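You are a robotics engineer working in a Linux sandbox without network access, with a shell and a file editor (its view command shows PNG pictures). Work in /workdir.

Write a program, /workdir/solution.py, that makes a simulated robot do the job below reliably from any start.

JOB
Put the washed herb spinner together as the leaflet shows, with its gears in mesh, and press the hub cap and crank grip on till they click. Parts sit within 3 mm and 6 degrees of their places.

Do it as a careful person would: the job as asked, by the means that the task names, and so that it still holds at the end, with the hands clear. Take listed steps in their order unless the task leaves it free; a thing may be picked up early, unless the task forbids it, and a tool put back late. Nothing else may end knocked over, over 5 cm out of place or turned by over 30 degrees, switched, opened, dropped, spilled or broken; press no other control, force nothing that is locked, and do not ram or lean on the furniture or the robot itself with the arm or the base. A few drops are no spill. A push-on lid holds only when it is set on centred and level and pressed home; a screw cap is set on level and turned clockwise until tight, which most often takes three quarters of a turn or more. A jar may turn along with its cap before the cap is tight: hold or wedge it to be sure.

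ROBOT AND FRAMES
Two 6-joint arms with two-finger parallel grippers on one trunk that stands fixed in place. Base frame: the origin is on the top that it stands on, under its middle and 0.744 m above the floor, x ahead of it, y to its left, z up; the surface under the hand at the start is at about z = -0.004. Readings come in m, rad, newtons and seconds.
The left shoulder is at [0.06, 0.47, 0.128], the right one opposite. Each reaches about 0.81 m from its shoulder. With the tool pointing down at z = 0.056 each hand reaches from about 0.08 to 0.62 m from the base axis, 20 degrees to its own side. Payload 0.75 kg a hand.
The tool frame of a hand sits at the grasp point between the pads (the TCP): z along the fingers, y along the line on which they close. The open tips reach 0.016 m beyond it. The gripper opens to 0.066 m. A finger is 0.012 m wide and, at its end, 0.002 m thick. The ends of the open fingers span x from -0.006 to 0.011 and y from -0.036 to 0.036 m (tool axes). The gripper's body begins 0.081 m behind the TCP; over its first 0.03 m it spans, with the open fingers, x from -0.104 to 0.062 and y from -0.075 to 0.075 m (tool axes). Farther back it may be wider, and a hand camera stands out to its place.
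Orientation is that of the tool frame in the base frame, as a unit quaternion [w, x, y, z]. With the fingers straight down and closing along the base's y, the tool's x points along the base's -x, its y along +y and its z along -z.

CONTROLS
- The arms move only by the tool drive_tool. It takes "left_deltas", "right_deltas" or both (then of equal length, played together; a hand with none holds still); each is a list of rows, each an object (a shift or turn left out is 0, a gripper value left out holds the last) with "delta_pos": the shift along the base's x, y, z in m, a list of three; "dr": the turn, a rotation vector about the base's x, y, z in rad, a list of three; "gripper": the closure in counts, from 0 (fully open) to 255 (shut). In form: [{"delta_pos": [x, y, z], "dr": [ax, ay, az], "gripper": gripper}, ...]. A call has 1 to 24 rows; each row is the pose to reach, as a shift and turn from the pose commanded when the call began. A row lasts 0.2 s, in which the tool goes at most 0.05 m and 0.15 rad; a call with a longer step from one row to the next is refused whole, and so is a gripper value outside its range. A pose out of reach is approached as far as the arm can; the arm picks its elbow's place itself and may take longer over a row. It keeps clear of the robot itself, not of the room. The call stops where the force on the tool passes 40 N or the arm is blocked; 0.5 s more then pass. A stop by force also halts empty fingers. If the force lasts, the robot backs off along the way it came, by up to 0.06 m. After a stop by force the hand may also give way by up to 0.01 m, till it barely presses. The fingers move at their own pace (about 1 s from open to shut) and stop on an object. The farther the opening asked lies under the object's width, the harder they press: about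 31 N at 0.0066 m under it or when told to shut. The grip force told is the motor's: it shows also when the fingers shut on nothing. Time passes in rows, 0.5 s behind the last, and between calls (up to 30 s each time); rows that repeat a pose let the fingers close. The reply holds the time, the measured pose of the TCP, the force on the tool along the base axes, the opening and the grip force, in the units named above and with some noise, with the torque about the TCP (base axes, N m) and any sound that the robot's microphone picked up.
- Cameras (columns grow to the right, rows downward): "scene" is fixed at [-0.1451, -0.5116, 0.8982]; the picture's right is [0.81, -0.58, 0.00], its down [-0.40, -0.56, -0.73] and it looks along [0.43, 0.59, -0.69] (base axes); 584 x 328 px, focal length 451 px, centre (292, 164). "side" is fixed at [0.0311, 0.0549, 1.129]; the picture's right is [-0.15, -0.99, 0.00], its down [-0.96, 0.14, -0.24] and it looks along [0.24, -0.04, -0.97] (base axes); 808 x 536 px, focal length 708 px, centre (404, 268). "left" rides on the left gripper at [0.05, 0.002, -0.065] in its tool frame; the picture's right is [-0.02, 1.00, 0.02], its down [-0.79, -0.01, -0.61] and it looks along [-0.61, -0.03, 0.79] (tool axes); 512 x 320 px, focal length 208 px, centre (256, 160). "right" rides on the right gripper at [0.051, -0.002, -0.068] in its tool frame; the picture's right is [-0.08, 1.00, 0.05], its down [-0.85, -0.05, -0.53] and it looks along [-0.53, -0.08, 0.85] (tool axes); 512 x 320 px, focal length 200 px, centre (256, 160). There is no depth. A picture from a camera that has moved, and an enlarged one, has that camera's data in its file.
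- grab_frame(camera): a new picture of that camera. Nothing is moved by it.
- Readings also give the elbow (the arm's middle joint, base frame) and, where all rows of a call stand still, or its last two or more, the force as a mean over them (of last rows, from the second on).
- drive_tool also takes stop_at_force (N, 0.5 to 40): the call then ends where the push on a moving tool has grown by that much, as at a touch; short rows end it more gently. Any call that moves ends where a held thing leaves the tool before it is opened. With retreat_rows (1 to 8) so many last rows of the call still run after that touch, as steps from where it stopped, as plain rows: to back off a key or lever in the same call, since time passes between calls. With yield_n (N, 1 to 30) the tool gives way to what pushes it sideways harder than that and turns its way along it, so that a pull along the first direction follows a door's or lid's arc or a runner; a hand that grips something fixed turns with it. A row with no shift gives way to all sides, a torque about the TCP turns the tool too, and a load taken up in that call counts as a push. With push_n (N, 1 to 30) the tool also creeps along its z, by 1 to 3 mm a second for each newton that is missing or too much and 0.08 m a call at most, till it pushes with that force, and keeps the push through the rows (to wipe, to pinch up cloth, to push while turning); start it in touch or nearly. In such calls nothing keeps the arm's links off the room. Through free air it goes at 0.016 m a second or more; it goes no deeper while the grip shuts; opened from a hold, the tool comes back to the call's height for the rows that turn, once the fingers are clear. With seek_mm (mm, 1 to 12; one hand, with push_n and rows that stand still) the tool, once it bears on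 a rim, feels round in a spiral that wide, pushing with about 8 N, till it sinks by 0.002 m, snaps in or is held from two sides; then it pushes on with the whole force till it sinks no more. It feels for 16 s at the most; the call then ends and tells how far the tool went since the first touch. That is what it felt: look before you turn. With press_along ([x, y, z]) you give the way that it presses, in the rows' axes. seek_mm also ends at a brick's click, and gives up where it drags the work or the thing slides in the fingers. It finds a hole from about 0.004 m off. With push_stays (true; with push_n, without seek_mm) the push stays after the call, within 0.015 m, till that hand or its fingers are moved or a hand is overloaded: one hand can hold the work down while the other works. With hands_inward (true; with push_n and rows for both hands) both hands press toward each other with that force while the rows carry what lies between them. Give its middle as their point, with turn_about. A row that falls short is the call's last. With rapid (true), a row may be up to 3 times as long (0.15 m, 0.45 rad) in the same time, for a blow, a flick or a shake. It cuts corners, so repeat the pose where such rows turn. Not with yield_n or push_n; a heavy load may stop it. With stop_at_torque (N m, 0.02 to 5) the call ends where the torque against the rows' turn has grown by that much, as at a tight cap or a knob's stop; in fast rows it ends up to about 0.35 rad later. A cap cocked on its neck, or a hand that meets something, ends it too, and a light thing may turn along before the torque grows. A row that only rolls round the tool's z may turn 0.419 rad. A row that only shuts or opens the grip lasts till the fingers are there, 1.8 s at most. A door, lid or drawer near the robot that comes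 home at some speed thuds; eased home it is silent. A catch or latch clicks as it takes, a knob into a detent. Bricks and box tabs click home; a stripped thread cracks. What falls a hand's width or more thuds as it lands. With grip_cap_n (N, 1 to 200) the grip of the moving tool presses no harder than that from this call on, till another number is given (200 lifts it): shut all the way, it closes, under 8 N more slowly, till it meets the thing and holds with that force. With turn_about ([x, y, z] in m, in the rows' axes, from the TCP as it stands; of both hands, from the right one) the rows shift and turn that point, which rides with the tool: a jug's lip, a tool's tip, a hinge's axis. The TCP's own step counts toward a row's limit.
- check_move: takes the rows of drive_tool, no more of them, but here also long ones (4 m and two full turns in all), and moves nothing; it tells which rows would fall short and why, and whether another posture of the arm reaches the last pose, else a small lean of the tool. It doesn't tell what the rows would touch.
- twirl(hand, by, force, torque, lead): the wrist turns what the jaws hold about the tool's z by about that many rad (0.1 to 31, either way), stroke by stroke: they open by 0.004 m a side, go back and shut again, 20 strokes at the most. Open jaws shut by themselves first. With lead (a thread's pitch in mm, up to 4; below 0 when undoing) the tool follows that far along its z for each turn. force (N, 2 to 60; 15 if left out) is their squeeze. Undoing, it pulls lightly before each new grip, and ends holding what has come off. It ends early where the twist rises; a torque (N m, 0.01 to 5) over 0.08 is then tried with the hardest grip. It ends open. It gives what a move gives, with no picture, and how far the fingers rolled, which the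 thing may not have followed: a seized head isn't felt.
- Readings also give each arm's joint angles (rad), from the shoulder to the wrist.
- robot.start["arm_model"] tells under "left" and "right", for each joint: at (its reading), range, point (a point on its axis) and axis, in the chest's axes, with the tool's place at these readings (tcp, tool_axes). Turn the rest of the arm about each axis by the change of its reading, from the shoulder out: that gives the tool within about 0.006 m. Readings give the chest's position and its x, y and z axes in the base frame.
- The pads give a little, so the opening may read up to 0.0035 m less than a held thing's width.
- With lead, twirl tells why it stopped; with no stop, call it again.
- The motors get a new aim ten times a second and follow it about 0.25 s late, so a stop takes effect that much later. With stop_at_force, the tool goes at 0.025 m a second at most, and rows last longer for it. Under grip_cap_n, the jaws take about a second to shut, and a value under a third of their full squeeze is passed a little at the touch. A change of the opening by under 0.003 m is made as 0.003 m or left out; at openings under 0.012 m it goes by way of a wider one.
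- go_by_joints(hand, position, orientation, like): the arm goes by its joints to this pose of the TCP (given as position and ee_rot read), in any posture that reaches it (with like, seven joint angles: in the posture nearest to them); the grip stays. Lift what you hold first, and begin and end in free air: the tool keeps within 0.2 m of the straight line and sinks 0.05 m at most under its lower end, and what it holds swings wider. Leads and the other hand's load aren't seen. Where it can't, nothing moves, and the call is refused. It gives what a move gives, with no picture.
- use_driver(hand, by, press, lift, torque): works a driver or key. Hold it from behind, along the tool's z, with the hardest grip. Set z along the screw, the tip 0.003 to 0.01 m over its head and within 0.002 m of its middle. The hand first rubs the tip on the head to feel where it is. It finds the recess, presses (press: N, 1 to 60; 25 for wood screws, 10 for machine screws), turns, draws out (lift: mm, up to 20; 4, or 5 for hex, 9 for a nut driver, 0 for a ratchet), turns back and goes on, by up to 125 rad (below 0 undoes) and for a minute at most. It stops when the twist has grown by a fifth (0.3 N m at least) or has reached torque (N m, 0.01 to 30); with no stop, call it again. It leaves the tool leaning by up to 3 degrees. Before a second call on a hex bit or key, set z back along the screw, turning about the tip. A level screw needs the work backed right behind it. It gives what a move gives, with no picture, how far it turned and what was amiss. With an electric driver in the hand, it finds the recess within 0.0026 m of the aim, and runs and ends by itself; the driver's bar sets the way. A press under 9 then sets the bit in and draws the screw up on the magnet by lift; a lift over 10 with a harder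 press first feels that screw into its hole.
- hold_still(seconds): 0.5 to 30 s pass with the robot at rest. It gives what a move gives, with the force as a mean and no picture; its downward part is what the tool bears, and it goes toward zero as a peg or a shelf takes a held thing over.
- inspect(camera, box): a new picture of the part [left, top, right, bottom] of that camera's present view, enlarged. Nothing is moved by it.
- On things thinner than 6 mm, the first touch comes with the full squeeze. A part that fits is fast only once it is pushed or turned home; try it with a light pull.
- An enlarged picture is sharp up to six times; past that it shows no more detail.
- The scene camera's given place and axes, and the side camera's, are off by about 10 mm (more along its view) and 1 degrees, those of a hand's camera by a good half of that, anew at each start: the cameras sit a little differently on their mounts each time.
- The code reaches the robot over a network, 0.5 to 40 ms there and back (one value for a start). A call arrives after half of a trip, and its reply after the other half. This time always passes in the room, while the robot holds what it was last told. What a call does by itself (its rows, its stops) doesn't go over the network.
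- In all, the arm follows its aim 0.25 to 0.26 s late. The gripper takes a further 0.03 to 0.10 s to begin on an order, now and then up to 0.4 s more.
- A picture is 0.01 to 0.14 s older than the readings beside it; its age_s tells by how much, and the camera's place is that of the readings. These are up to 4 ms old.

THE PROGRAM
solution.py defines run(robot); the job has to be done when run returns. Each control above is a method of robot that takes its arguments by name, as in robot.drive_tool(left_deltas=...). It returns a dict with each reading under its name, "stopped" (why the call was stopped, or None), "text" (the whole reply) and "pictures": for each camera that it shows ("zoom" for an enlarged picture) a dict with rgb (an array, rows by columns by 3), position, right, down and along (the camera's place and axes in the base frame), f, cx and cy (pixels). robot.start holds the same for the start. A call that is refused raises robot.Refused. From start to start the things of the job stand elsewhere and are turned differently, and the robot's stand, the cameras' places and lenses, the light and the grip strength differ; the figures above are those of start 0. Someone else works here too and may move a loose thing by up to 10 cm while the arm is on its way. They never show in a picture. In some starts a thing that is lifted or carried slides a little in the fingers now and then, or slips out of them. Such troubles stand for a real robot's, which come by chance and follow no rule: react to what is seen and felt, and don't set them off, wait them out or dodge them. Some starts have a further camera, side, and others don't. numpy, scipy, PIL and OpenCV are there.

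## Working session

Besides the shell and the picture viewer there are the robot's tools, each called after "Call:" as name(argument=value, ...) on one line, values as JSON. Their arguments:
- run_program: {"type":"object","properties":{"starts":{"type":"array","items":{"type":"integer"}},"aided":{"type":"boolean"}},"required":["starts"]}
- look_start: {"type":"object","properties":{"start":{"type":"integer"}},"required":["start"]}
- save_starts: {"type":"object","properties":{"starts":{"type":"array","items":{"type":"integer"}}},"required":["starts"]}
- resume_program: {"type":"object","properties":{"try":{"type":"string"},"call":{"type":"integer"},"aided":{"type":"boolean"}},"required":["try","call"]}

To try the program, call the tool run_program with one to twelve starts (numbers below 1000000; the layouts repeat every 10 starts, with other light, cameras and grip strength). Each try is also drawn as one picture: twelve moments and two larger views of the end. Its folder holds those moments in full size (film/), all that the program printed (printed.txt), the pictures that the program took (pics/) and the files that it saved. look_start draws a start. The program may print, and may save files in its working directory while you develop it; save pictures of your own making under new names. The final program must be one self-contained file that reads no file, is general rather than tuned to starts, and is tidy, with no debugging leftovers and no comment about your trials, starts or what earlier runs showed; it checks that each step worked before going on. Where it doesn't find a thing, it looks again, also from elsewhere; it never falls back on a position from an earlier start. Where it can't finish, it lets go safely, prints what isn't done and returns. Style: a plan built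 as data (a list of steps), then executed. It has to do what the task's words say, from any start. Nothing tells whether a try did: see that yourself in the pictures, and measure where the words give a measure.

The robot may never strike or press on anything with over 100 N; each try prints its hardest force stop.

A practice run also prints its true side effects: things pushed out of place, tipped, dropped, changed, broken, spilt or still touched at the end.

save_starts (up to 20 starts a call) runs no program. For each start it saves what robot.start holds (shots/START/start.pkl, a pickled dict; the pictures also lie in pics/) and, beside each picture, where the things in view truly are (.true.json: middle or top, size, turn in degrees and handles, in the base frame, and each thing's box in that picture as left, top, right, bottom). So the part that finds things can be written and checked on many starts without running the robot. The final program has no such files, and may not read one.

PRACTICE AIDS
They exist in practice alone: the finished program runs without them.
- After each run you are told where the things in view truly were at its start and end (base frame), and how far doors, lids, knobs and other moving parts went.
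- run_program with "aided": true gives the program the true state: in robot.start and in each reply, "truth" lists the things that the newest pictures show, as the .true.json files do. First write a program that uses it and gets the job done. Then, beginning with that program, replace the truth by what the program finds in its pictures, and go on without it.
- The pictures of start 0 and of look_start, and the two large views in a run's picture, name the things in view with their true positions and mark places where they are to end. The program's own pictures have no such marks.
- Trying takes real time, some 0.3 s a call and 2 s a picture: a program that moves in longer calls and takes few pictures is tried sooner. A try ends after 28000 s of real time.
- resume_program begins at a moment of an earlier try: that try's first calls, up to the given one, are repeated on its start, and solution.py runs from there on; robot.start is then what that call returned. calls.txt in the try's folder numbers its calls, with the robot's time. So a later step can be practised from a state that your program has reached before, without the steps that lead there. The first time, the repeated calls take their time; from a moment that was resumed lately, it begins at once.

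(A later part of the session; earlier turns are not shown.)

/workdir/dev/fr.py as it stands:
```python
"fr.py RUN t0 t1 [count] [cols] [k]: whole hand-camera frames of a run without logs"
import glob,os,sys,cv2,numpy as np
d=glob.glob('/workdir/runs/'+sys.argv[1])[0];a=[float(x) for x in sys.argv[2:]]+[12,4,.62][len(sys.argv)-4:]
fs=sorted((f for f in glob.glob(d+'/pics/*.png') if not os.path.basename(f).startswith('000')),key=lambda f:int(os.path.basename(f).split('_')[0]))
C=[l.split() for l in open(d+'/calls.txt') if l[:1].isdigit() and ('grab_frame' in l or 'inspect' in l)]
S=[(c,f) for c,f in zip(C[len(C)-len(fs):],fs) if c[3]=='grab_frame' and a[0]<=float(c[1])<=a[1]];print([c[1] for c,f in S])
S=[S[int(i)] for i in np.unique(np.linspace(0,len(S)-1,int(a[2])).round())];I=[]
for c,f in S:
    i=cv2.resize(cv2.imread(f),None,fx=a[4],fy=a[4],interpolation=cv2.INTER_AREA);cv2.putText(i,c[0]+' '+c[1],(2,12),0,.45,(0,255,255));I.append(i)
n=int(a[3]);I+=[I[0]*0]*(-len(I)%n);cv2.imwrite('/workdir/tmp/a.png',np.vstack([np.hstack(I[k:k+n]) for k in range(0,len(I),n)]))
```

```bash
cd /workdir && cat src/40_arm.py src/60_plan.py
```

```text
# ---------------------------------------------------------------- the arms

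class Setback(Exception):
    """A step did not work out and has to be begun again."""


class Stop(Setback):
    """The robot has stopped a move."""


MISHAPS = Setback, ValueError, np.linalg.LinAlgError


class Chain:
    """The kinematics of one arm."""
    JOINTS = [0, 1, 3, 4, 5, 6]
    LEAST_ELBOW, MOST_STRETCH, MOST_BEND = 0.4, 0.592, 2.08
    STIFFNESS = np.array([43.0, 265.0, 227.0, 78.0, 37.0, 10.0])
    SOFTNESS = np.array([[0, 0, 0], [54, 54, 18], [0, 43, 56], [0, 0, 0], [0, 0, 31], [0, 0, 0]]) * 1e-3
    DRAG, DRAG_BY_LOAD = np.array([4.3, 0.6, 1.0, 1.8, 1.6, 4.0]) * 1e-3, np.array([0, 0.48, 0.55, 0, 0, 0])

    def __init__(self, start, side):
        model, chest = start["arm_model"][side], np.array(start["chest position"])
        self.rest, self.limits, points, axes = (np.array(model[key], float)[self.JOINTS]
                                                for key in ("at", "range", "point", "axis"))
        self.points, self.axes = points + chest, unit(axes)
        self.spins = np.array([np.cross(np.eye(3), axis) for axis in self.axes])
        self.rest_tool = pose(Rotation.from_matrix(np.array(model["tool_axes"]).T).as_matrix(), model["tcp"] + chest)
        self.shoulder, elbow, wrist = self.points[[1, 2, 4]]
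        self.span = norm(elbow - self.shoulder) + norm(wrist - elbow)
        self.hand = norm(self.rest_tool[:3, 3] - wrist)
        self.limits[2, 0] = self.LEAST_ELBOW

    def links(self, joints):
        turns = (joints - self.rest)[:, None, None]
        turns = np.eye(3) + np.sin(turns) * self.spins + (1 - np.cos(turns)) * self.spins @ self.spins
        frames = [np.eye(4)]
        for turn, point in zip(turns, self.points):
            frames.append(frames[-1] @ pose(turn, point - turn @ point))
        return np.array(frames[1:])

    def forward(self, joints):
        return self.links(joints)[-1] @ self.rest_tool

    def skeleton(self, joints):
        """The joints' axes, a point on each, and the TCP."""
        frames = self.links(joints)
        axes = np.einsum("kij,kj->ki", frames[:, :3, :3], self.axes)
        points = np.einsum("kij,kj->ki", frames[:, :3, :3], self.points) + frames[:, :3, 3]
        return axes, points, (frames[-1] @ self.rest_tool)[:3, 3]

    def jacobian(self, joints):
        axes, points, tcp = self.skeleton(joints)
        return np.c_[np.cross(axes, tcp - points), axes].T

    def droop(self, joints):
        """How far each joint's aim has to lead it to bear the arm's own weight."""
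        axes, points, tcp = self.skeleton(joints)
        limbs = np.diff([points[1], points[2], points[4], tcp], axis=0)
        return (self.SOFTNESS * np.cross(axes[:, None], limbs)[..., 2]).sum(1)

    def drag(self, joints):
        """How far each joint's aim has to lead it to overcome a middling friction, which grows with the load."""
        return self.DRAG + self.DRAG_BY_LOAD * np.abs(self.droop(joints))

    def inverse(self, goal, joints):
        for _ in range(25):
            error = difference(goal, self.forward(joints))
            if np.abs(error).max() < 1e-6:
                break
            slope = self.jacobian(joints)
            step = np.linalg.solve(slope.T @ slope + 1e-5 * np.eye(6), slope.T @ error)
            joints = np.clip(joints + step * min(1, 0.5 / np.abs(step).max()), *self.limits.T)
        return joints

    def posture(self, tool):
        """How far the wrist is from the shoulder at this pose, how far it is bent, and how far it is twisted."""
        wrist = tool[:3, 3] - self.hand * tool[:3, 2] - self.shoulder
        stretch = norm(wrist)
        slope = np.arcsin(wrist[2] / stretch) - np.arccos(min(stretch / self.span, 1))
        forearm = polar(np.cos(slope), bearing(wrist), np.sin(slope))
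        return stretch, np.arccos(forearm @ tool[:3, 2]), wrap(heading_of(tool) - bearing(wrist))

    def cramped(self, tool):
        """Whether the gripper comes too near the arm's own foot. It needs least room untwisted, its tips inward."""
        tcp, body = norm((apply(tool, [(0, 0, 0), (0, 0, -65 * MM)]) - self.shoulder)[:, :2], axis=1)
        needed = 0.16 + 0.027 * abs(self.posture(tool)[2]) + 2 * max(0, tcp - body)
        return min(tcp + 0.027, body) < min(needed, 0.195)

    def reaches(self, tool):
        stretch, bend, twist = self.posture(tool)
        return (0.17 < stretch < self.MOST_STRETCH - 4 * MM and 0.3 < bend < self.MOST_BEND and abs(twist) < 2.6
                and not self.cramped(tool))

    def within_reach(self, tool):
        """The pose, moved out, righted from an inward lean or drawn in, as far as it takes to reach it."""
        inward = -polar(1, bearing(tool[:3, 3] - self.shoulder))
        for _ in range(250):
            stretch, bend, _ = self.posture(tool)
            if self.cramped(tool):
                tool = shifted(tool, -inward * MM)
            elif stretch < self.MOST_STRETCH and bend < self.MOST_BEND:
                break
            elif tool[:3, 2] @ inward > 0.15:
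                tool = pose(rot(np.cross(UP, inward) * 0.5 * DEG) @ tool[:3, :3], tool[:3, 3])
            else:
                tool = shifted(tool, inward * MM)
        return tool


class Arm:
    """One arm with its gripper and camera. Its moves take up the joints' friction in advance."""
    NUDGE = np.array([0, 0, 0, 0, 0, 0.04])
    FINE = [1, 3, 4, 5]
    EMPTY, FULL_OPENING = 0.7 * MM, 66.1 * MM

    def __init__(self, robot, side):
        self.robot, self.side, self.chain = robot, side, Chain(robot.start, side)
        self.offsets, self.friction = np.zeros(6), np.ones(6)
        self.last_way, self.last_lag, self.reversals = np.zeros(6), np.zeros(6), np.zeros(6)
        self.load, self.clicks, self.calibrated = None, 0, False
        self._take(robot.start)
        self._reset_aim()
        self.picture = Picture(robot.start["pictures"][side])
        self.mount = inv(self.tool) @ self.picture.camera

    def _take(self, reply):
        self.reply = reply
        self.reading = np.array(reply[self.side + "_joint angles"], float)[Chain.JOINTS]
        self.opening = reply[self.side + "_grip_width"]
        if self.load is not None:
            self.load.pose = self.tool @ self.load.hand
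        self.clicks += re.search(r"heard.*(snap|click)", reply.get("text") or "") is not None

    def _reset_aim(self):
        self.wanted, self.aim = self.reading, self.reading + self.chain.droop(self.reading)
        self.strain, self.lead = np.zeros(6), np.zeros(6)

    def _rebase(self):
        """Takes the place where the arm has come to rest as the one that its present aim stands for."""
        self.wanted = self.reading
        self.lead = self.aim - self.reading - self.strain - self.chain.droop(self.reading)

    @property
    def joints(self):
        return self.reading + self.offsets

    @property
    def tool(self):
        return self.chain.forward(self.joints)

    @property
    def goal(self):
        """Where the tool would be if nothing held it back."""
        return self.chain.forward(self.wanted + self.offsets)

    @property
    def held_up(self):
        """How far something keeps the tool above its goal."""
        return self.tool[2, 3] - self.goal[2, 3]

    def heading(self, point):
        return bearing(point[:2] - self.chain.shoulder[:2])

    def _call(self, control, **arguments):
        try:
            return control(**arguments)
        except self.robot.Refused as refusal:
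            raise Setback(f"the robot refused a call ({refusal})") from refusal

    def _drive(self, rows, **options):
        self._take(self._call(self.robot.drive_tool, **{self.side + "_deltas": rows}, **options))
        note_reply(self)  #dbg

    def _send(self, aims):
        """Sends joint aims as rows of tool poses, split where a step is too long for one row."""
        rows = [self.aim]
        for aim in aims:
            step = difference(self.chain.forward(aim), self.chain.forward(rows[-1]))
            count = int(max(norm(step[:3]) / 0.044, norm(step[3:]) / 0.135)) + 1
            rows += list(np.linspace(rows[-1], aim, count + 1)[1:])
        for first in range(1, len(rows), 24):
            batch, origin = rows[first:first + 24], self.chain.forward(self.aim)
            changes = [difference(self.chain.forward(aim), origin).tolist() for aim in batch]
            self.aim = batch[-1]
            self._drive([{"delta_pos": change[:3], "dr": change[3:]} for change in changes])
            if self.reply["stopped"] or "short" in self.reply["text"] or np.abs(self.aim - self.reading).max() > 0.25:
                self._reset_aim()
                raise Stop(f"the {self.side} arm stopped ({self.reply['stopped'] or 'out of reach'})")

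    def _follow(self, path, touching):
        """Takes the joints along a path, each aim leading by the friction in its direction of travel."""
        aims, anchor = [self.aim], path[0]
        travel = np.ptp(path, axis=0)
        for joints in path[1:]:
            moving = np.abs(joints - anchor) > np.minimum(0.5e-3, travel / 20)
            way = np.sign(np.where(moving, joints - anchor, self.strain)) * (travel > 0.4e-3)
            self.strain = way * self.friction * self.chain.drag(joints)
            anchor, self.wanted = np.where(moving, joints, anchor), joints - self.offsets
            aims.append(self.wanted + self.chain.droop(self.wanted) + self.lead + self.strain)
        before, last = self.reading, aims[-1]
        # The motors ignore a tiny step, unless it comes together with a roll of the wrist.
        if not touching and norm(difference(self.chain.forward(last), self.chain.forward(self.aim))[:3]) < 2 * MM:
            aims[-1:] = last + self.NUDGE, last
        self._send(aims[1:] + [last])
        if touching:
            self.last_way = np.zeros(6)
        else:
            self._learn_friction(self.reading - before)

    def _learn_friction(self, moved):
        """A joint that has turned back shows its friction in how far its lag has changed."""
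        lag = self.aim - self.reading - self.chain.droop(self.reading)
        way = np.sign(self.strain) * (moved * np.sign(self.strain) > 1.5e-3)
        if np.abs(moved[1:3]).max() > 0.2:
            self.last_way = np.zeros(6)
        turned = way * self.last_way < 0
        self.reversals += turned
        surprise = np.clip((way * (lag - self.last_lag) / 2 - 0.3e-3) / self.chain.drag(self.joints) - self.friction,
                           -0.5, 0.5)
        self.friction = np.clip(self.friction + turned * surprise / np.minimum(self.reversals + 1.5, 8), 0.1, 2)
        self.last_way, self.last_lag = np.where(way, way, self.last_way), np.where(way, lag, self.last_lag)

    def move(self, *goals, speed=0.16, touching=False):
        """Moves the tool through poses in straight lines. In touch it goes on from its goal, not from its place."""
        if not touching:
            self._rebase()
        path, origin = [self.wanted + self.offsets], self.goal
        for goal in goals:
            change = difference(goal, origin)
            length = max(norm(change[:3]), 0.3 * norm(change[3:])) / (0.2 * speed)
            paces = np.ones(1) if length < 0.4 else np.r_[0.35, np.ones(int(length + 0.3)), 0.35]
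            for share in np.cumsum(paces) / paces.sum():
                path.append(self.chain.inverse(self.chain.within_reach(nudged(origin, change * share)), path[-1]))
            origin = goal
        self._follow(path, touching)
        note("   move", self.side, change * U, "miss", difference(self.tool, goal) * U, "W", self.friction)  #dbg

    def travel(self, goal, height):
        """Goes to a pose by way of this height, turning the way round that keeps the wrist from winding up."""
        here = self.tool
        up, over = (shifted(end, UP * max(0.0, height - end[2, 3])) for end in (here, goal))
        turn = self.chain.posture(over)[2] - self.chain.posture(up)[2]
        turn += wrap(self.heading(over[:3, 3]) - self.heading(up[:3, 3]))
        halfway = [pose(rot_z(turn / 2) @ up[:3, :3], (up[:3, 3] + over[:3, 3]) / 2)] * bool(abs(turn) > 2.2)
        self.move(*[up] * bool(height > here[2, 3]), *halfway, *[over] * bool(height > goal[2, 3]), goal)

    def trim(self, point, shift, spin=0.0, touching=False):
        """Shifts a point of the tool finely. The waist and the elbow, whose steps are coarse, stay still."""
        if not touching:
            self._rebase()
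        joints, step = self.wanted + self.offsets, np.zeros(6)
        slope = self.chain.jacobian(joints)[:, self.FINE]
        at_point = slope[:3] + np.cross(slope[3:].T, point - self.tool[:3, 3]).T
        step[self.FINE] = np.linalg.solve(np.vstack([at_point, slope[5]]), np.r_[shift, spin])
        rows = int(max(norm(shift) / (4 * MM), abs(spin) / (4 * DEG))) + 1
        self._follow(np.linspace(joints, joints + step, rows + 1), touching)
        note("   trim", np.array(shift) / MM, spin / DEG, "miss", difference(self.tool, self.goal)[:3] / MM)  #dbg

    def bear_down(self, newtons):
        """Adds a straight downward push, by leading each soft joint with its share of the load."""
        joints = self.wanted + self.offsets
        step = -newtons * self.chain.jacobian(self.joints)[2] / Chain.STIFFNESS
        self._follow(np.linspace(joints, joints + step, int(abs(newtons) / 4) + 2), touching=True)
        note("   bear", newtons, "miss", difference(self.tool, self.goal)[:3] / MM, "F", self.reply[self.side + "_wrist_force"])  #dbg

    def bend_elbow(self):
        """Brings an elbow that is straight, or bent backward, round to its working side, the hand about in place."""
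        for _ in range(3):
            if self.reading[2] > Chain.LEAST_ELBOW:
                return
            joints = self.reading + (0.8 - self.reading[2]) * np.array([0, -0.6, 1, 0, -0.4, 0])
            tool = self.chain.forward(joints)
            self._take(self._call(self.robot.go_by_joints, hand=self.side, position=tool[:3, 3].tolist(),
                                  orientation=np.roll(Rotation.from_matrix(tool[:3, :3]).as_quat(), 1).tolist(),
                                  like=np.insert(joints, 2, 0).tolist()))
            note("ELBOW", self.reading)  #dbg
            self.aim = joints
            with suppress(Stop):
                self._send([self.reading + self.chain.droop(self.reading)])
            self._reset_aim()

    def relax(self):
        """Takes the push off whatever the hand bears on."""
        with suppress(Stop):
            self.move(self.tool, speed=0.04, touching=True)

    def unload(self):
        self.load.hand, self.load = None, None

    def grip(self, opening):
        counts = int(np.clip(round(255 * (1 - opening / self.FULL_OPENING)), 0, 255))
        self._drive([{"gripper": counts}] * 2)

    def view_from(self, tool, scale):
        """The camera's view from this pose of the hand, in which the fingers hide what they cover."""
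        view = View(self.picture, tool @ self.mount, scale)
        view.screen(Fingers(self.opening), tool, MM)
        return view

    def look(self, scale):
        self.picture = Picture(self._call(self.robot.grab_frame, camera=self.side)["pictures"][self.side])
        view = self.view_from(self.tool, scale)
        view.source = lambda box: self._call(self.robot.inspect, camera=self.side, box=box)["pictures"]["zoom"]
        return view

    def calibrate(self):
        """Finds where the camera really sits, from the dark outline of the open fingers."""
        if self.calibrated:
            return
        view, fingers, tool = self.look(1.0), Fingers(self.opening), self.tool
        view.screens = []
        picture, points = view.pictures[0], view.local(apply(tool, fingers.points * MM))
        cores = np.array([fingers.place((2, 2, 4), side) for side in np.sign(fingers.points[:, 1])])
        pixels = picture.project(points)
        ahead = picture.project(view.local(apply(tool, (fingers.points + fingers.tangents) * MM)))
        inward = unit(ahead - pixels)[:, ::-1] * (2.5, -2.5)
        inward *= np.sign(((picture.project(view.local(apply(tool, cores * MM))) - pixels) * inward).sum(1))[:, None]
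        steps = np.arange(-15, 16) * MM
        shifts = np.stack(np.meshgrid(steps, steps, 1.5 * steps[::2]), -1).reshape(-1, 3)
        pixels, light = picture.project(points + shifts[:, None]), np.log(picture.rgb.max(-1) + 12)
        contrast = np.tanh(2 * (picture.sample(pixels - inward, light) - picture.sample(pixels + inward, light)))
        guess = shifted(tool, view.camera[:3, :3] @ shifts[contrast.mean(1).argmax()])
        fit = view.fit(fingers, guess, 3 * MM, 0.4 * DEG, 0.4 * DEG, reach=1.5 * MM)
        if fit.score > 0.6:
            self.mount, self.calibrated = inv(fit.pose) @ view.camera, True
        note("FINGERS", self.side, fit.score)  #dbg


# ---------------------------------------------------------------- choosing grasps

TIP = np.array([2.5, 0.0, 15.0]) * MM
ROLLING_TIP = 0.0, 0.0, 18.5 * MM  # on the wrist's axis, and clear of what lies under the part that is turned


def hand_hull(opening):
    """Points on the fingers, camera, body and wrist of a hand, in the tool frame."""
    half, points = opening / MM / 2, []
    for rise in np.r_[0:96:8]:
        width = 1 + 0.45 * rise if rise < 52 else 43
        points += product((-2.4 - 0.37 * rise, 7.4 + 0.2 * rise), (-half - width, -half, half, half + width), [rise])
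    points += product((40, 72), (-23, 0, 23), (66, 82))
    points += product(np.linspace(-104, 62, 9), np.linspace(-75, 75, 8), (96, 126))
    points += product((-42, 0, 42), (-42, 0, 42), (155, 185, 215))
    return (np.array(points) * (1, 1, -1)) * MM + UP * TIP[2]


@dataclass
class Grasp:
    """A way to take a part: the hand's heading and lean and, for a rim, the side of the part that it takes."""
    arm: Arm
    heading: float
    lean: float
    side: int
    cost: float = np.inf
    tip: tuple = tuple(TIP)  # the point of the hand that goes to the part's hold

    def tool(self, part, unit):
        hold, axes = part.hold, facing(self.heading, self.lean)
        if part.toppled:
            return pose(axes, apply(part.pose, UP * hold.height * unit) - axes @ (TIP - UP * 3.5 * MM))
        around = part.yaw if part.kind is WHEEL else self.heading + self.side * np.pi / 2
        spot = polar(hold.radius, around - part.yaw, hold.height + 5 * abs(np.sin(self.lean)))
        return pose(axes, apply(part.pose, spot * unit) - axes @ self.tip)

    def resembles(self, other):
        return self.arm is other.arm and self.lean == other.lean and abs(wrap(self.heading - other.heading)) < 20 * DEG


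class Planner:
    """Rates poses of a hand by its reach and by the room around it."""
    HEADINGS = np.arange(-180, 180, 15) * DEG
    LEANS = 0, 15, -15, 30, -30, 40, -40
    STRANGERS_HEIGHT = 0.135

    def __init__(self, scene):
        self.scene = scene

    def cost(self, arm, tool, hull, columns):
        if not arm.chain.reaches(tool):
            return np.inf
        stretch, _, twist = arm.chain.posture(tool)
        points = apply(tool, hull)
        aside = norm(points[:, None, :2] - columns[:, :2], axis=-1) - columns[:, 3]
        gap = np.maximum(aside, points[:, 2:] - columns[:, 2]).min(initial=1.0)
        if gap < MM:
            return np.inf
        scene = self.scene
        x, y, z = (points - UP * scene.table).T
        beyond = np.max([scene.right - y, y - scene.left, x - scene.back - 0.4 * z, 0.09 - np.hypot(x, y)], 0)
        trespass = (beyond.clip(0) * (self.STRANGERS_HEIGHT - z).clip(0)).max()
        return (0.25 * abs(twist) + (max(0, stretch - 0.55) / 0.016) ** 2 + (max(0, 0.016 - gap) / 0.005) ** 2
                + trespass / 0.0015)

    def safe_height(self, arm, goal, part):
        """The height at which a hand and its load clear everything on the way to a pose, however they turn."""
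        hull = hand_hull(arm.opening)
        if part is not None:
            foot = polar(part.kind.radius * self.scene.unit, np.arange(12) * np.pi / 6)
            hull = np.vstack([hull, apply(part.hand, foot)])
        points = np.vstack([hull @ tool[:3, :3].T for tool in (arm.tool, goal)])
        way = np.linspace(arm.tool[:2, 3], goal[:2, 3], 30)
        columns = self.scene.columns(self.scene.others(part))
        room = np.r_[norm(way[:, None] - columns[:, :2], axis=-1).min(0) - columns[:, 3],
                     min(way[:, 1].min() - self.scene.right, self.scene.left - way[:, 1].max())]
        tops = np.r_[columns[:, 2] + 18 * MM, self.scene.table + self.STRANGERS_HEIGHT]
        near = room < norm(points[:, :2], axis=1, keepdims=True) + 30 * MM
        return np.where(near, tops - points[:, 2:], 0).max()

    def grasp(self, part, arms, lean_cost, most_lean=None):
        """The best grasp of a part that these arms have. With most_lean, the tips only lean away from the camera."""
        hull, columns = hand_hull(part.hold.opening * MM), self.scene.columns(self.scene.others(part))
        columns = columns[norm(columns[:, :2] - part.place[:2], axis=1) > columns[:, 3] + 2 * MM]
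        leans = [lean * DEG for lean in self.LEANS if most_lean is None or 0 <= lean <= most_lean]
        headings = self.HEADINGS
        if part.toppled and part.axis[2] > -0.95:
            headings = bearing(part.axis) + np.array([0, np.pi])
        grasps = [Grasp(*way) for way in product(arms, headings, leans, (1, -1)[:1 + part.kind.large])]
        for grasp in grasps:
            tool = grasp.tool(part, self.scene.unit)
            grasp.cost = self.cost(grasp.arm, tool, hull, columns) + sum(map(grasp.resembles, part.failed))
            grasp.cost += lean_cost * norm(swing(tool[:3, 2], -part.axis)) + 4 * (grasp.lean < 0 and not part.toppled)
            if part.kind is WHEEL:
                ahead = np.cos(grasp.heading - part.yaw)
                grasp.cost += 2 * ahead ** 2 if ahead > -0.3 else np.inf
        return min(grasps, key=lambda grasp: grasp.cost)

    def delivery(self, arm, part, spot):
        """The best pose of the hand in which its part stands on a spot, as upright as it can lean, and its cost."""
        hull = hand_hull(arm.opening + 10 * MM)
        columns = self.scene.columns(self.scene.others(part))
        lean, most = np.arctan2(-part.hand[0, 2], -part.hand[2, 2]), max(self.LEANS) * DEG
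        held = pose(facing(0, np.clip(lean, -most, most))) @ part.hand
        axes = (levelled(held) if abs(lean) < most + 6 * DEG or part.kind.large else held)[:3, :3]
        tools = [self.scene.laid(part.kind, rot_z(turn) @ axes, spot) @ inv(part.hand) for turn in self.HEADINGS]
        costs = [self.cost(arm, tool, hull, columns)
                 + (max(0, norm((tool[:3, 3] - arm.chain.shoulder)[:2]) - 0.46) / 0.04) ** 2 * (arm.side == "left")
                 for tool in tools]
        return tools[np.argmin(costs)], min(costs)

    def free_spot(self, arm, part, fitter):
        """The pose in which a hand sets its part down on a free spot that is handy for the fitting arm."""
        spots = np.array(list(product(np.arange(0.16, 0.48, 0.02), np.arange(-0.04, 0.44, 0.02), [self.scene.table])))
        spots = spots[norm((spots - fitter.chain.shoulder)[:, :2], axis=1) > 0.24]
        x, y, top, radius = self.scene.columns(self.scene.others(part)).T
        gaps = np.hypot(spots[:, :1] - x, spots[:, 1:2] - y) - radius - part.kind.radius * self.scene.unit
        crowding = ((0.03 + 0.6 * top - gaps).clip(0).max(1) / 0.02) ** 2
        far = sum(((norm((spots - each.chain.shoulder)[:, :2], axis=1) - reach).clip(0) / 0.025) ** 2
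                  for each, reach in ((fitter, 0.47), (arm, 0.56)))
        costs = np.where(gaps.min(1) > 5 * MM, crowding + far + norm(spots - part.place, axis=1), np.inf)
        choices = [(*self.delivery(arm, part, spots[i]), costs[i]) for i in np.argsort(costs)[:25]]
        tool, *costs = min(choices, key=lambda choice: choice[1] + choice[2])
        if np.isinf(sum(costs)):
            raise Setback(f"there is no room to set the {part.name} down")
        return tool
```

```bash
cd /workdir && cat src/25_parts.py src/50_scene.py
```

```text
class Fingers(Shape):
    """The outline of both fingers as the hand's camera sees it, in mm in the tool frame."""
    EDGES = (((6.5, 0, 15), (-2, 0, 15), 10), ((-1.99, -0.23, 16), (-16.86, 3.93, -24), 24),
             ((7.3, 0.78, 16), (10.84, 8.85, -2), 16))
    KNUCKLE = 21, 38, -33  # the outer corner of a finger's thick base

    def __init__(self, opening):
        super().__init__()
        self.half = opening / MM / 2
        for side in (-1, 1):
            for a, b, count in self.EDGES:
                self.line("finger", self.place(a, side), self.place(b, side), count)

    def place(self, point, side):
        return np.add(point, (0, self.half, 0)) * (1, side, 1)

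    def hides(self, points, eye):
        rays = points - eye
        _, y, z = (eye + rays * (self.KNUCKLE[0] - eye[0]) / np.minimum(rays[:, :1], -1e-6)).T
        hidden = (points[:, 0] < self.KNUCKLE[0]) & (z < self.KNUCKLE[2]) & (np.abs(y) > self.half + 3)
        hidden &= np.abs(y) < self.half + self.KNUCKLE[1]
        for side in (-1, 1):
            inside = (side * points[:, 1] > self.half) | (points[:, 0] < 3)
            for a, b, _ in self.EDGES:
                normal = unit(np.cross(self.place(a, side) - eye, self.place(b, side) - eye))
                inside &= (points - eye) @ normal * np.sign((self.place((2, 2, 4), side) - eye) @ normal) > 0.01
            hidden |= inside
        return hidden


def add_hexagon(shape, radius, top, foot=None):
    corners = (np.arange(7) + 0.5) * 60 * DEG
    for a, b in zip(corners, corners[1:]):
        shape.line("hex", polar(radius, a, top), polar(radius, b, top), 6)
        if foot is not None:
            shape.line("hex", polar(radius, a, top), polar(radius, a, foot), 10)
    return shape


def add_teeth(shape, count, root):
    tip = root + 3.85
    shape.discs.append((0, 0, 9, tip))
    for angle in np.arange(count) * 2 * np.pi / count:
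        turn = rot_z(angle)
        shape.line("teeth", turn @ (root, 0, 9), turn @ (tip, 0, 9), 3)
        for side in (-1, 1):
            shape.line("teeth", turn @ (tip, 0.4 * side, 1.2), turn @ (tip, 0.4 * side, 7.5), 2)
            shape.line("teeth", turn @ (root, 1.7 * side, 1.2), turn @ (tip, 0.4 * side, 1.2), 2)
    return shape


def lid_shape():
    shape = Shape().lathe("body", [(78.75, 0), (78.75, 12), (52.3, 12), (52.3, 24), (50.4, 24), (49, 22.4),
                                   (49, 12), (7.5, 12), (7.5, 9)], range(8))
    for angle in np.arange(3) * 120 * DEG:
        shape.lathe("pins", [(3, 12), (3, 26), (2, 27), (0, 27)], (0, 1), (0,), polar(PIN_CIRCLE, angle))
    return shape


@dataclass(frozen=True)
class Hold:
    """Where the fingertips take a part: how far off its axis, how high, how thick it is there, how wide they open."""
    radius: float
    height: float
    width: float
    opening: float
    gap: float = 9  # by how much they open to let go of it on its seat


@dataclass(frozen=True)
class Mark:
    """The edges that show how a part is turned."""
    tag: str
    period: float  # the angle after which they repeat
    step: float = 2.0  # the angle between two turns that are tried,
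    slack: float = 0.15  # and how far off an edge may lie in such a try
    least: int = 16  # how many of their points have to be in view


@dataclass(frozen=True, eq=False)
class Kind:
    """What is known of a part beforehand, in mm and degrees at the nominal size."""
    shape: Shape
    tone: tuple  # weights of log red, green and blue that set it off from the table
    rims: tuple  # (radius, height) of the circles that make its silhouette
    hold: Hold
    mark: Mark = None
    lean: float = 0.0  # how far the hand may lean while fitting it
    rests: tuple = ()  # the tilts at which it may come to lie after a fall,
    rescue: Hold = None  # and where it is taken then

    @property
    def radius(self):
        return self.rims[0][0]

    @property
    def height(self):
        return max(disc[2] for disc in self.shape.discs)

    @property
    def large(self):
        return self.radius > 30

    def sole(self, axis):
        """How far the part reaches below the middle of its foot, when its axis points this way."""
        return max(radius * norm(axis[:2]) - height * axis[2] for _, _, height, radius in self.shape.discs)


PIN_CIRCLE, CRANK_ARM = 27.0, 36.0
PINION_TEETH, IDLER_TEETH, RING_TEETH = 12, 15, 42
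ROUND = ("body", "shaft", "foot")
STEEL, GREEN, WHITE = (-2.4, 1.6, 0.8), (-1.3, 1.6, -0.3), (-0.5, 0.5, 1.2)
RED, YELLOW, BLACK = (1.2, -1.5, 0), (-0.3, 1.6, -1.2), (-0.5, -0.3, 0)

BOWL = Kind(
    Shape().lathe("body", [(64.6, 2), (74.77, 82), (71.66, 82), (62, 4), (0, 4)], (1, 2), (0,))
           .lathe("body", [(26, 4), (26, 9), (5, 9), (5, 14.5), (1.5, 18), (0, 18)], (1, 2, 3, 4), (2, 3)),
    STEEL, ((74.8, 82),), Hold(72.5, 69, 3, 26))
BASKET = Kind(
    Shape().lathe("body", [(54.8, 0), (63.75, 62), (60.7, 62), (51.9, 4), (5.5, 4), (5.5, 0)], range(5), (0,)),
    GREEN, ((63.8, 62), (54.8, 0)), Hold(61.6, 53, 3, 26, 5), lean=15)
PLATE = Kind(
    add_hexagon(Shape().lathe("body", [(59, 0), (60, 6), (63.8, 6), (63.8, 9), (7, 9)], (2, 3))
                       .lathe("shaft", [(7, 9), (7, 21.4), (4.9, 21.4), (4.9, 37.7), (4, 39.1), (4, 54), (3, 55.2),
                                        (0, 55.2)], (0, 1, 4, 5, 6), (0, 4)), 5.8, 37.7, 21.4),
    WHITE, ((63.8, 8),), Hold(0, 41, 8, 30), Mark("hex", 60), lean=15)
LID = Kind(lid_shape(), WHITE, ((78.8, 12), (78.8, 0)), Hold(50.65, 15.8, 3.3, 22),
           Mark("pins", 120, 2, 0.5, 45), lean=40)
PINION = Kind(
    add_teeth(add_hexagon(Shape().lathe("body", [(9.78, 0), (9.78, 9), (9.78, 18), (6.3, 18), (6.3, 0)], (2,), (1,))
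                                 .foot(9.78), 6.1, 18), PINION_TEETH, 9.78),
    RED, ((12.5, 3), (9.8, 18)), Hold(0, 11, 19.6, 32), Mark("hex", 60),
    rests=(119, 180), rescue=Hold(0, 4.5, 26.5, 42))
IDLER = Kind(
    add_teeth(Shape().lathe("body", [(12.8, 0), (12.8, 9), (7, 9), (7, 18), (3.27, 18), (3.27, 16), (0, 16)],
                            (1, 2, 3, 4), (2,)).foot(4.2, 12.8), IDLER_TEETH, 12.8),
    YELLOW, ((15.5, 7),), Hold(0, 10.5, 14, 26), Mark("teeth", 24, 1.5),
    rests=(90, 138, 180), rescue=Hold(0, 4.5, 32.5, 46))
WHEEL = Kind(
    Shape().lathe("body", [(48.3, 1.7), (48.3, 23), (47.35, 24.1), (4.45, 24.1), (4.45, 20)], range(4), (0,))
           .lathe("pins", [(6.5, 24.1), (6.5, 27), (5, 27), (5, 43), (4, 44), (0, 44)], range(5), (2,), (CRANK_ARM, 0)),
    GREEN, ((48.3, 24), (48.3, 2)), Hold(CRANK_ARM, 30, 10, 28), Mark("pins", 360, 3, 0.5, 45), lean=30)
CAP = Kind(Shape().lathe("body", [(11, 0), (11, 12), (9, 14), (0, 14)], range(3), (0,)).foot(5.6),
           WHITE, ((11, 13), (11, 0)), Hold(0, 3.5, 22, 38), rests=(90, 180), rescue=Hold(0, 5.5, 22, 38))
GRIP = Kind(Shape().lathe("body", [(10.45, 0), (10.45, 25), (7.5, 28), (0, 28)], range(3), (0,)).foot(6.5),
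            BLACK, ((10.5, 26), (10.5, 0)), Hold(0, 12, 21, 38), rests=(90, 180), rescue=Hold(0, 12, 21, 38))


# ---------------------------------------------------------------- what lies where

@dataclass(eq=False)
class Part:
    name: str
    kind: Kind
    pose: np.ndarray = None  # of the middle of its foot, or None while it isn't found
    hand: np.ndarray = None  # its pose in the tool frame, while it is held
    seated: bool = False
    failed: list = field(default_factory=list)  # the grasps with which it could not be taken

    @property
    def place(self):
        return self.pose[:3, 3]

    @property
    def axis(self):
        return self.pose[:3, 2]

    @property
    def yaw(self):
        return bearing(self.pose[:3, 0])

    @property
    def toppled(self):
        return bool(self.kind.rests) and not upright(self.pose)

    @property
    def hold(self):
        return self.kind.rescue if self.toppled else self.kind.hold


class Scene:
    """The poses of the parts, their common size, and the height of the table."""
    # x, y and heading of the hand, and how far it seeks from there
    LOOKOUTS = ((0.35, 0.29, -90, 0.3), (0.35, 0.42, -90, 0.3), (0.35, 0.55, -90, 0.3), (0.35, 0.16, -90, 0.3),
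                (0.32, 0.07, -90, 0.45), (0.33, 0.08, -55, 0.45), (0.24, 0.08, -90, 0.45), (0.32, 0.07, -130, 0.45),
                (0.42, 0.19, -90, 0.45), (0.25, 0.27, -90, 0.3), (0.26, 0.34, -130, 0.3), (0.44, 0.35, -90, 0.3),
                (0.28, 0.48, -90, 0.3), (0.44, 0.50, -90, 0.3), (0.36, 0.64, -90, 0.3))
    CALIBRATION_POSTS = (0.0, 0.0, 0.24), (-0.01, 0.06, 0.165), (-0.01, -0.06, 0.165), (0.01, 0.0, 0.125)
    LEAST_SCORE, SURE_SCORE, LEAST_MARK = 0.3, 0.45, 0.27

    def __init__(self, kinds):
        self.parts = {name: Part(name, kind) for name, kind in kinds.items()}
        self.scale, self.table = 1.0, 0.0
        self.back, self.right, self.left = 0.0, 0.0, 0.0

    @property
    def unit(self):
        """The length of a nominal millimetre."""
        return self.scale * MM

    def others(self, part=None):
        return [other for other in self.parts.values() if other is not part and other.pose is not None]

    @property
    def stack(self):
        """The seated parts, from the bottom up."""
        return [part for part in self.others() if part.seated]

    @property
    def stack_top(self):
        return self.columns(self.stack)[:, 2].max()

    def columns(self, parts):
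        """Upright cylinders that cover these parts: x, y, top and radius of each."""
        columns = [np.zeros((0, 4))]
        for part in parts:
            discs = np.array(part.kind.shape.discs) * self.unit
            tops = apply(part.pose, discs[:, :3]) + UP * discs[:, 3:] * norm(part.pose[:2, 2])
            columns.append(np.c_[tops, discs[:, 3]])
        return np.vstack(columns)

    def stake_out(self):
        """Takes the ground on which the parts lie as the job's own. What lies beyond is somebody else's."""
        x, y, _, radius = self.columns(self.others()).T
        self.back, self.right, self.left = (x + radius).max(), (y - radius).min() + 0.02, (y + radius).max()

    def laid(self, kind, axes, spot):
        """The pose of a part that is turned this way and lies with its middle over a spot."""
        axis = axes[:, 2]
        return pose(axes, spot + (UP * kind.sole(axis) - axis * (1, 1, 0) * kind.height / 2) * self.unit)

    def match(self, view, kind, guess, doubt, tilt, depth=4 * MM, turned=False):
        """The best fit of a kind of part within doubt of a guess."""
        shape, starts = kind.shape, [guess]
        view.zoom(view.outline(shape, guess)[0], doubt + 3 * MM)
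        if doubt > 8 * MM:
            starts.append(view.search(shape, guess, doubt, 2.5 * depth, ROUND))
        starts.append(view.search(shape, starts[-1], 5 * MM, depth, ROUND))
        reach, spin = (5 if kind.large else 2) * MM, (0.01 if upright(guess) else 8) * DEG
        fits = [view.fit(shape, start, (4 * MM, 4 * MM, depth), tilt, spin, ROUND, reach) for start in starts]
        best = max(fits, key=lambda fit: fit.score * np.sqrt(fit.count))
        if kind.mark and upright(guess) and best.score > self.LEAST_SCORE / 2:
            if turned or view.shows(shape, best.pose, kind.mark):
                start = view.spin(shape, best.pose, kind.mark, loyalty=0.12 * (kind.large and not turned))
                marked = view.fit(shape, start, (MM, MM, min(depth, MM)), tilt, 2 * DEG, reach=1.1 * MM)
                best.marked, best.scores = marked.scores.get(kind.mark.tag, 0) > self.LEAST_MARK, marked.scores
                if best.marked or turned:
                    best.pose = marked.pose
        return best

    def identify(self, view, kind, spot, doubt, tilt, depth):
        """The best fit of a kind of part on a spot: upright or, on the job's own ground, as it may lie after a fall."""
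        best = self.match(view, kind, pose(None, spot), doubt, tilt, depth, turned=True)
        if spot[0] < self.back and self.right < spot[1] < self.left - 0.02 and best.score < 0.66:
            for rest in kind.rests:
                for heading in range(0, 360 if rest < 180 else 1, 30):
                    guess = self.laid(kind, rot_z(heading * DEG) @ rot((0, rest * DEG, 0)), spot)
                    guess = view.search(kind.shape, guess, 8 * MM, depth, ROUND)
                    fit = view.fit(kind.shape, guess, 3 * MM, 2 * DEG, 10 * DEG, ROUND, 3 * MM)
                    best = fit if fit.score > max(best.score, 0.5) and fit.count > 60 else best
        if best.count < 45 or not kind.large and view.colour(kind.shape, best.pose) != kind.tone:
            best.score *= 0.6
        return best

    def screen(self, view, part):
        """Lets the parts around this one hide what they cover in a view."""
        view.screens = view.screens[:1]
        for other in self.others(part):
            if norm(other.place - part.place) < 0.2:
                view.screen(other.kind.shape, other.pose)

    def put(self, part, new):
        """Gives a part a new pose. The seated parts move as one."""
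        change = new @ inv(part.pose)
        for other in self.others():
            if other is part or other.seated and part.seated:
                other.pose = change @ other.pose

    def measure(self, view, part, doubt, tilt=2 * DEG, **options):
        """The fit of a part in this view, near where it was. A seated part is known to keep its height and tilt."""
        self.screen(view, part)
        fit = self.match(view, part.kind, part.pose, doubt, tilt, **options)
        note_fit(view, part, fit)  #dbg
        if fit.score < self.SURE_SCORE:
            tilt = tilt if part.seated else 4 * tilt
            wider = self.match(view, part.kind, part.pose, doubt + 15 * MM, tilt, **options)
            note_fit(view, part, wider)  #dbg
            fit = wider if wider.score > fit.score + 0.08 and wider.count > 0.7 * fit.count else fit
        return fit

    def locate(self, view, part, doubt, **options):
        """Takes a part's pose from this view. A loose part that isn't there counts as lost."""
        fit = self.measure(view, part, doubt, **options)
        if fit.score < self.LEAST_SCORE:
            if not part.seated and part.hand is None:
                part.pose = None
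            raise Setback(f"the {part.name} is not where it should be")
        self.put(part, fit.pose)
        return fit

    def locate_round(self, view, part, hub):
        """Finds a part on the circle on which it goes round a hub, and tells its bearing from there."""
        self.locate(view, hub, 10 * MM, tilt=0.1 * DEG)
        self.screen(view, part)
        centre, radius = pose(None, hub.place), norm((part.place - hub.place)[:2])
        for turn in sorted(range(-180, 180, 20), key=abs):
            guess = centre @ pose(rot_z(turn * DEG)) @ inv(centre) @ part.pose
            fit = self.match(view, part.kind, guess, 10 * MM, DEG, depth=MM)
            note_fit(view, part, fit)  #dbg
            if fit.score > self.SURE_SCORE and abs(norm((fit.pose[:3, 3] - hub.place)[:2]) - radius) < 4 * MM:
                part.pose = fit.pose
                return bearing(part.place - hub.place)
        raise Setback(f"the {part.name} can't be made out")

    def locate_held(self, view, arm, **options):
        self.locate(view, arm.load, 2 * MM, **options)
        arm.load.hand = inv(arm.tool) @ arm.load.pose

    def follow(self, view, part, doubt):
        """Keeps track of a seated part, by as much of it as shows."""
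        self.screen(view, part)
        shape = part.kind.shape
        points = view.outline(shape, part.pose, ROUND)[0]
        if len(points) < 20:
            return Fit(part.pose)
        if len(points) > 55 and norm(points[:, :2].std(0)) > 28 * MM:
            fit = self.measure(view, part, doubt, tilt=0.1 * DEG, depth=0.8 * MM)
        else:
            view.zoom(points, max(doubt, 7 * MM))
            for spread, reach in ((0.3 * MM, 2.5 * MM), (2 * MM, 7 * MM)):
                fit = view.fit(shape, part.pose, (spread, spread, spread / 2), 0.02 * DEG, reach=reach)
                if fit.score > self.SURE_SCORE:
                    break
            if fit.score < self.SURE_SCORE and len(points) > 70 and doubt > 7 * MM:
                start = view.search(shape, part.pose, doubt, MM)
                fit = max(fit, view.fit(shape, start, MM, 0.02 * DEG), key=lambda each: each.score)
            note_fit(view, part, fit)  #dbg
        fit.sure = fit.score > 0.4 and fit.count > 0.6 * len(points)
        if fit.sure:
            self.put(part, fit.pose)
        return fit

    def _overlaps(self, kind, place, other_kind, other_place):
        return norm((place - other_place)[:2]) < 0.87 * (kind.radius + other_kind.radius) * self.unit

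    def _sort_out(self, sightings, parts):
        """Gives each part the best sighting of its kind that overlaps no better one."""
        chosen = {}
        for kind, fit in sorted(sightings, key=lambda sighting: (not sighting[0].large, -sighting[1].score)):
            free = [part for part in parts if part.kind is kind and part not in chosen]
            if free and not any(self._overlaps(kind, fit.pose[:3, 3], part.kind, taken.pose[:3, 3])
                                for part, taken in chosen.items()):
                chosen[free[0]] = fit
        return chosen

    def survey(self, arm, parts, floor, tilt=1.5 * DEG, depth=1.5 * MM):
        """Seeks parts that stand at this height, from one lookout after another. Gives the poses of those found."""
        known = [other for other in self.others() if other.hand is not None or not any(
            part.pose is not None and self._overlaps(part.kind, part.place, other.kind, other.place) for part in parts)]
        axes = facing(0) if arm.load is None else rot_z(-heading_of(arm.tool)) @ arm.tool[:3, :3]
        sightings, chosen, sure = [], {}, []
        for x, y, heading, reach in self.LOOKOUTS:
            if len(sure) == len(parts):
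                break
            arm.travel(pose(rot_z(heading * DEG) @ axes, (x, y, 0.25)), 0.2)
            arm.calibrate()
            view = arm.look(self.scale)
            for other in known:
                view.screen(other.kind.shape, other.pose)
            for kind in sorted({part.kind for part in parts}, key=lambda kind: -kind.radius):
                for spot in view.spots(kind, floor):
                    taken = sure + [(part.kind, part.place) for part in known if part.hand is None]
                    if (norm((spot - view.camera[:3, 3])[:2]) > reach
                            or any(self._overlaps(kind, spot, *other) for other in taken)):
                        continue
                    view.pictures = view.pictures[:1]
                    fit = self.identify(view, kind, spot, 10 * MM, tilt, depth)
                    note_spot(view, kind, 0.0, fit)  #dbg
                    if fit.score > self.LEAST_SCORE + 0.1 * (not kind.large):
                        sightings.append((kind, fit))
                        chosen = self._sort_out(sightings, parts)
                        sure = [(part.kind, each.pose[:3, 3]) for part, each in chosen.items()
                                if each.score > self.SURE_SCORE + 0.1 * (not part.kind.large)]
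        return {part: levelled(fit.pose) if upright(fit.pose) else fit.pose for part, fit in chosen.items()}

    def calibrate(self, arm, part, known):
        """Finds an arm's joint offsets from views of a large part; unless that is known, also its place and size."""
        place, sights = part.place.copy(), []
        for post in self.CALIBRATION_POSTS:
            position = place + rot_z(arm.heading(place)) @ post
            arm.travel(pose(facing(arm.heading(position)), position), 0.16)
            arm.calibrate()
            view = arm.look(self.scale)
            self.locate(view, part, 35 * MM, tilt=4 * DEG)
            sights.append((arm.reading, inv(view.camera) @ part.pose))
        slope = arm.chain.jacobian(arm.reading)[:3]

        def misfits(x):
            seen = np.array([arm.chain.forward(reading + x[:6] * DEG) @ arm.mount
                             @ pose(local[:3, :3], local[:3, 3] * x[6]) for reading, local in sights])
            return np.c_[(seen[:, :3, 3] - x[7:]) / (0.55 * MM), seen[:, :2, 2] / (0.2 * DEG)].ravel()

        def residuals(x):
            return np.r_[misfits(x), x[:6] / (1, 0.5, 0.7, 3, 3, 3), slope @ x[:6] * DEG / (2 * MM),
                         known * (x[6] - 1) / 0.002, known * (x[7:] - place) / (1.5 * MM)]

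        x = least_squares(residuals, np.r_[np.zeros(6), 1, place], x_scale="jac").x
        note("CALIB", arm.side, x[:6], self.scale * x[6] * 100, x[7:] / MM, np.abs(misfits(x)).max())  #dbg
        if np.abs(misfits(x)).max() > (10 if known else 6):
            raise Setback(f"the views of the {part.name} do not agree")
        arm.offsets, part.pose = x[:6] * DEG, pose(rot_z(part.yaw), x[7:])
        if not known:
            self.scale, self.table = self.scale * x[6], x[9]
```

```bash
cd /workdir && python dev/fr.py 061_start146 509 533 16 4 0.8; sed -n 690,740p runs/061_start146/calls.txt | cut -c1-170
```

```text
['511.2', '514.2', '515.9', '517.5', '518.9', '520.2', '521.8', '523.6', '525.3', '531.9']
690 507.4 s grab_frame
691 507.5 s inspect
692 511.1 s drive_tool
693 511.2 s grab_frame
694 511.2 s inspect
695 511.4 s inspect
696 511.7 s inspect
697 514.2 s drive_tool
698 514.2 s grab_frame
699 514.2 s inspect
700 514.4 s inspect
701 515.9 s drive_tool
702 515.9 s grab_frame
703 516.0 s inspect
704 516.2 s inspect
705 517.5 s drive_tool
706 517.5 s grab_frame
707 517.5 s inspect
708 517.7 s inspect
709 518.8 s drive_tool
710 518.9 s grab_frame
711 518.9 s inspect
712 519.1 s inspect
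713 520.2 s drive_tool
714 520.2 s grab_frame
715 520.2 s inspect
716 520.4 s inspect
717 521.7 s drive_tool
718 521.8 s grab_frame
719 521.8 s inspect
720 522.0 s inspect
721 523.5 s drive_tool
722 523.6 s grab_frame
723 523.6 s inspect
724 523.8 s inspect
725 525.3 s drive_tool
726 525.3 s grab_frame
727 525.4 s inspect
728 525.6 s inspect
729 526.8 s drive_tool
730 527.9 s drive_tool
731 529.7 s drive_tool
732 531.8 s drive_tool
733 531.9 s grab_frame
734 531.9 s inspect
735 532.3 s inspect
736 533.6 s drive_tool
737 536.8 s drive_tool
738 536.8 s grab_frame
739 536.8 s inspect
740 538.9 s drive_tool
```

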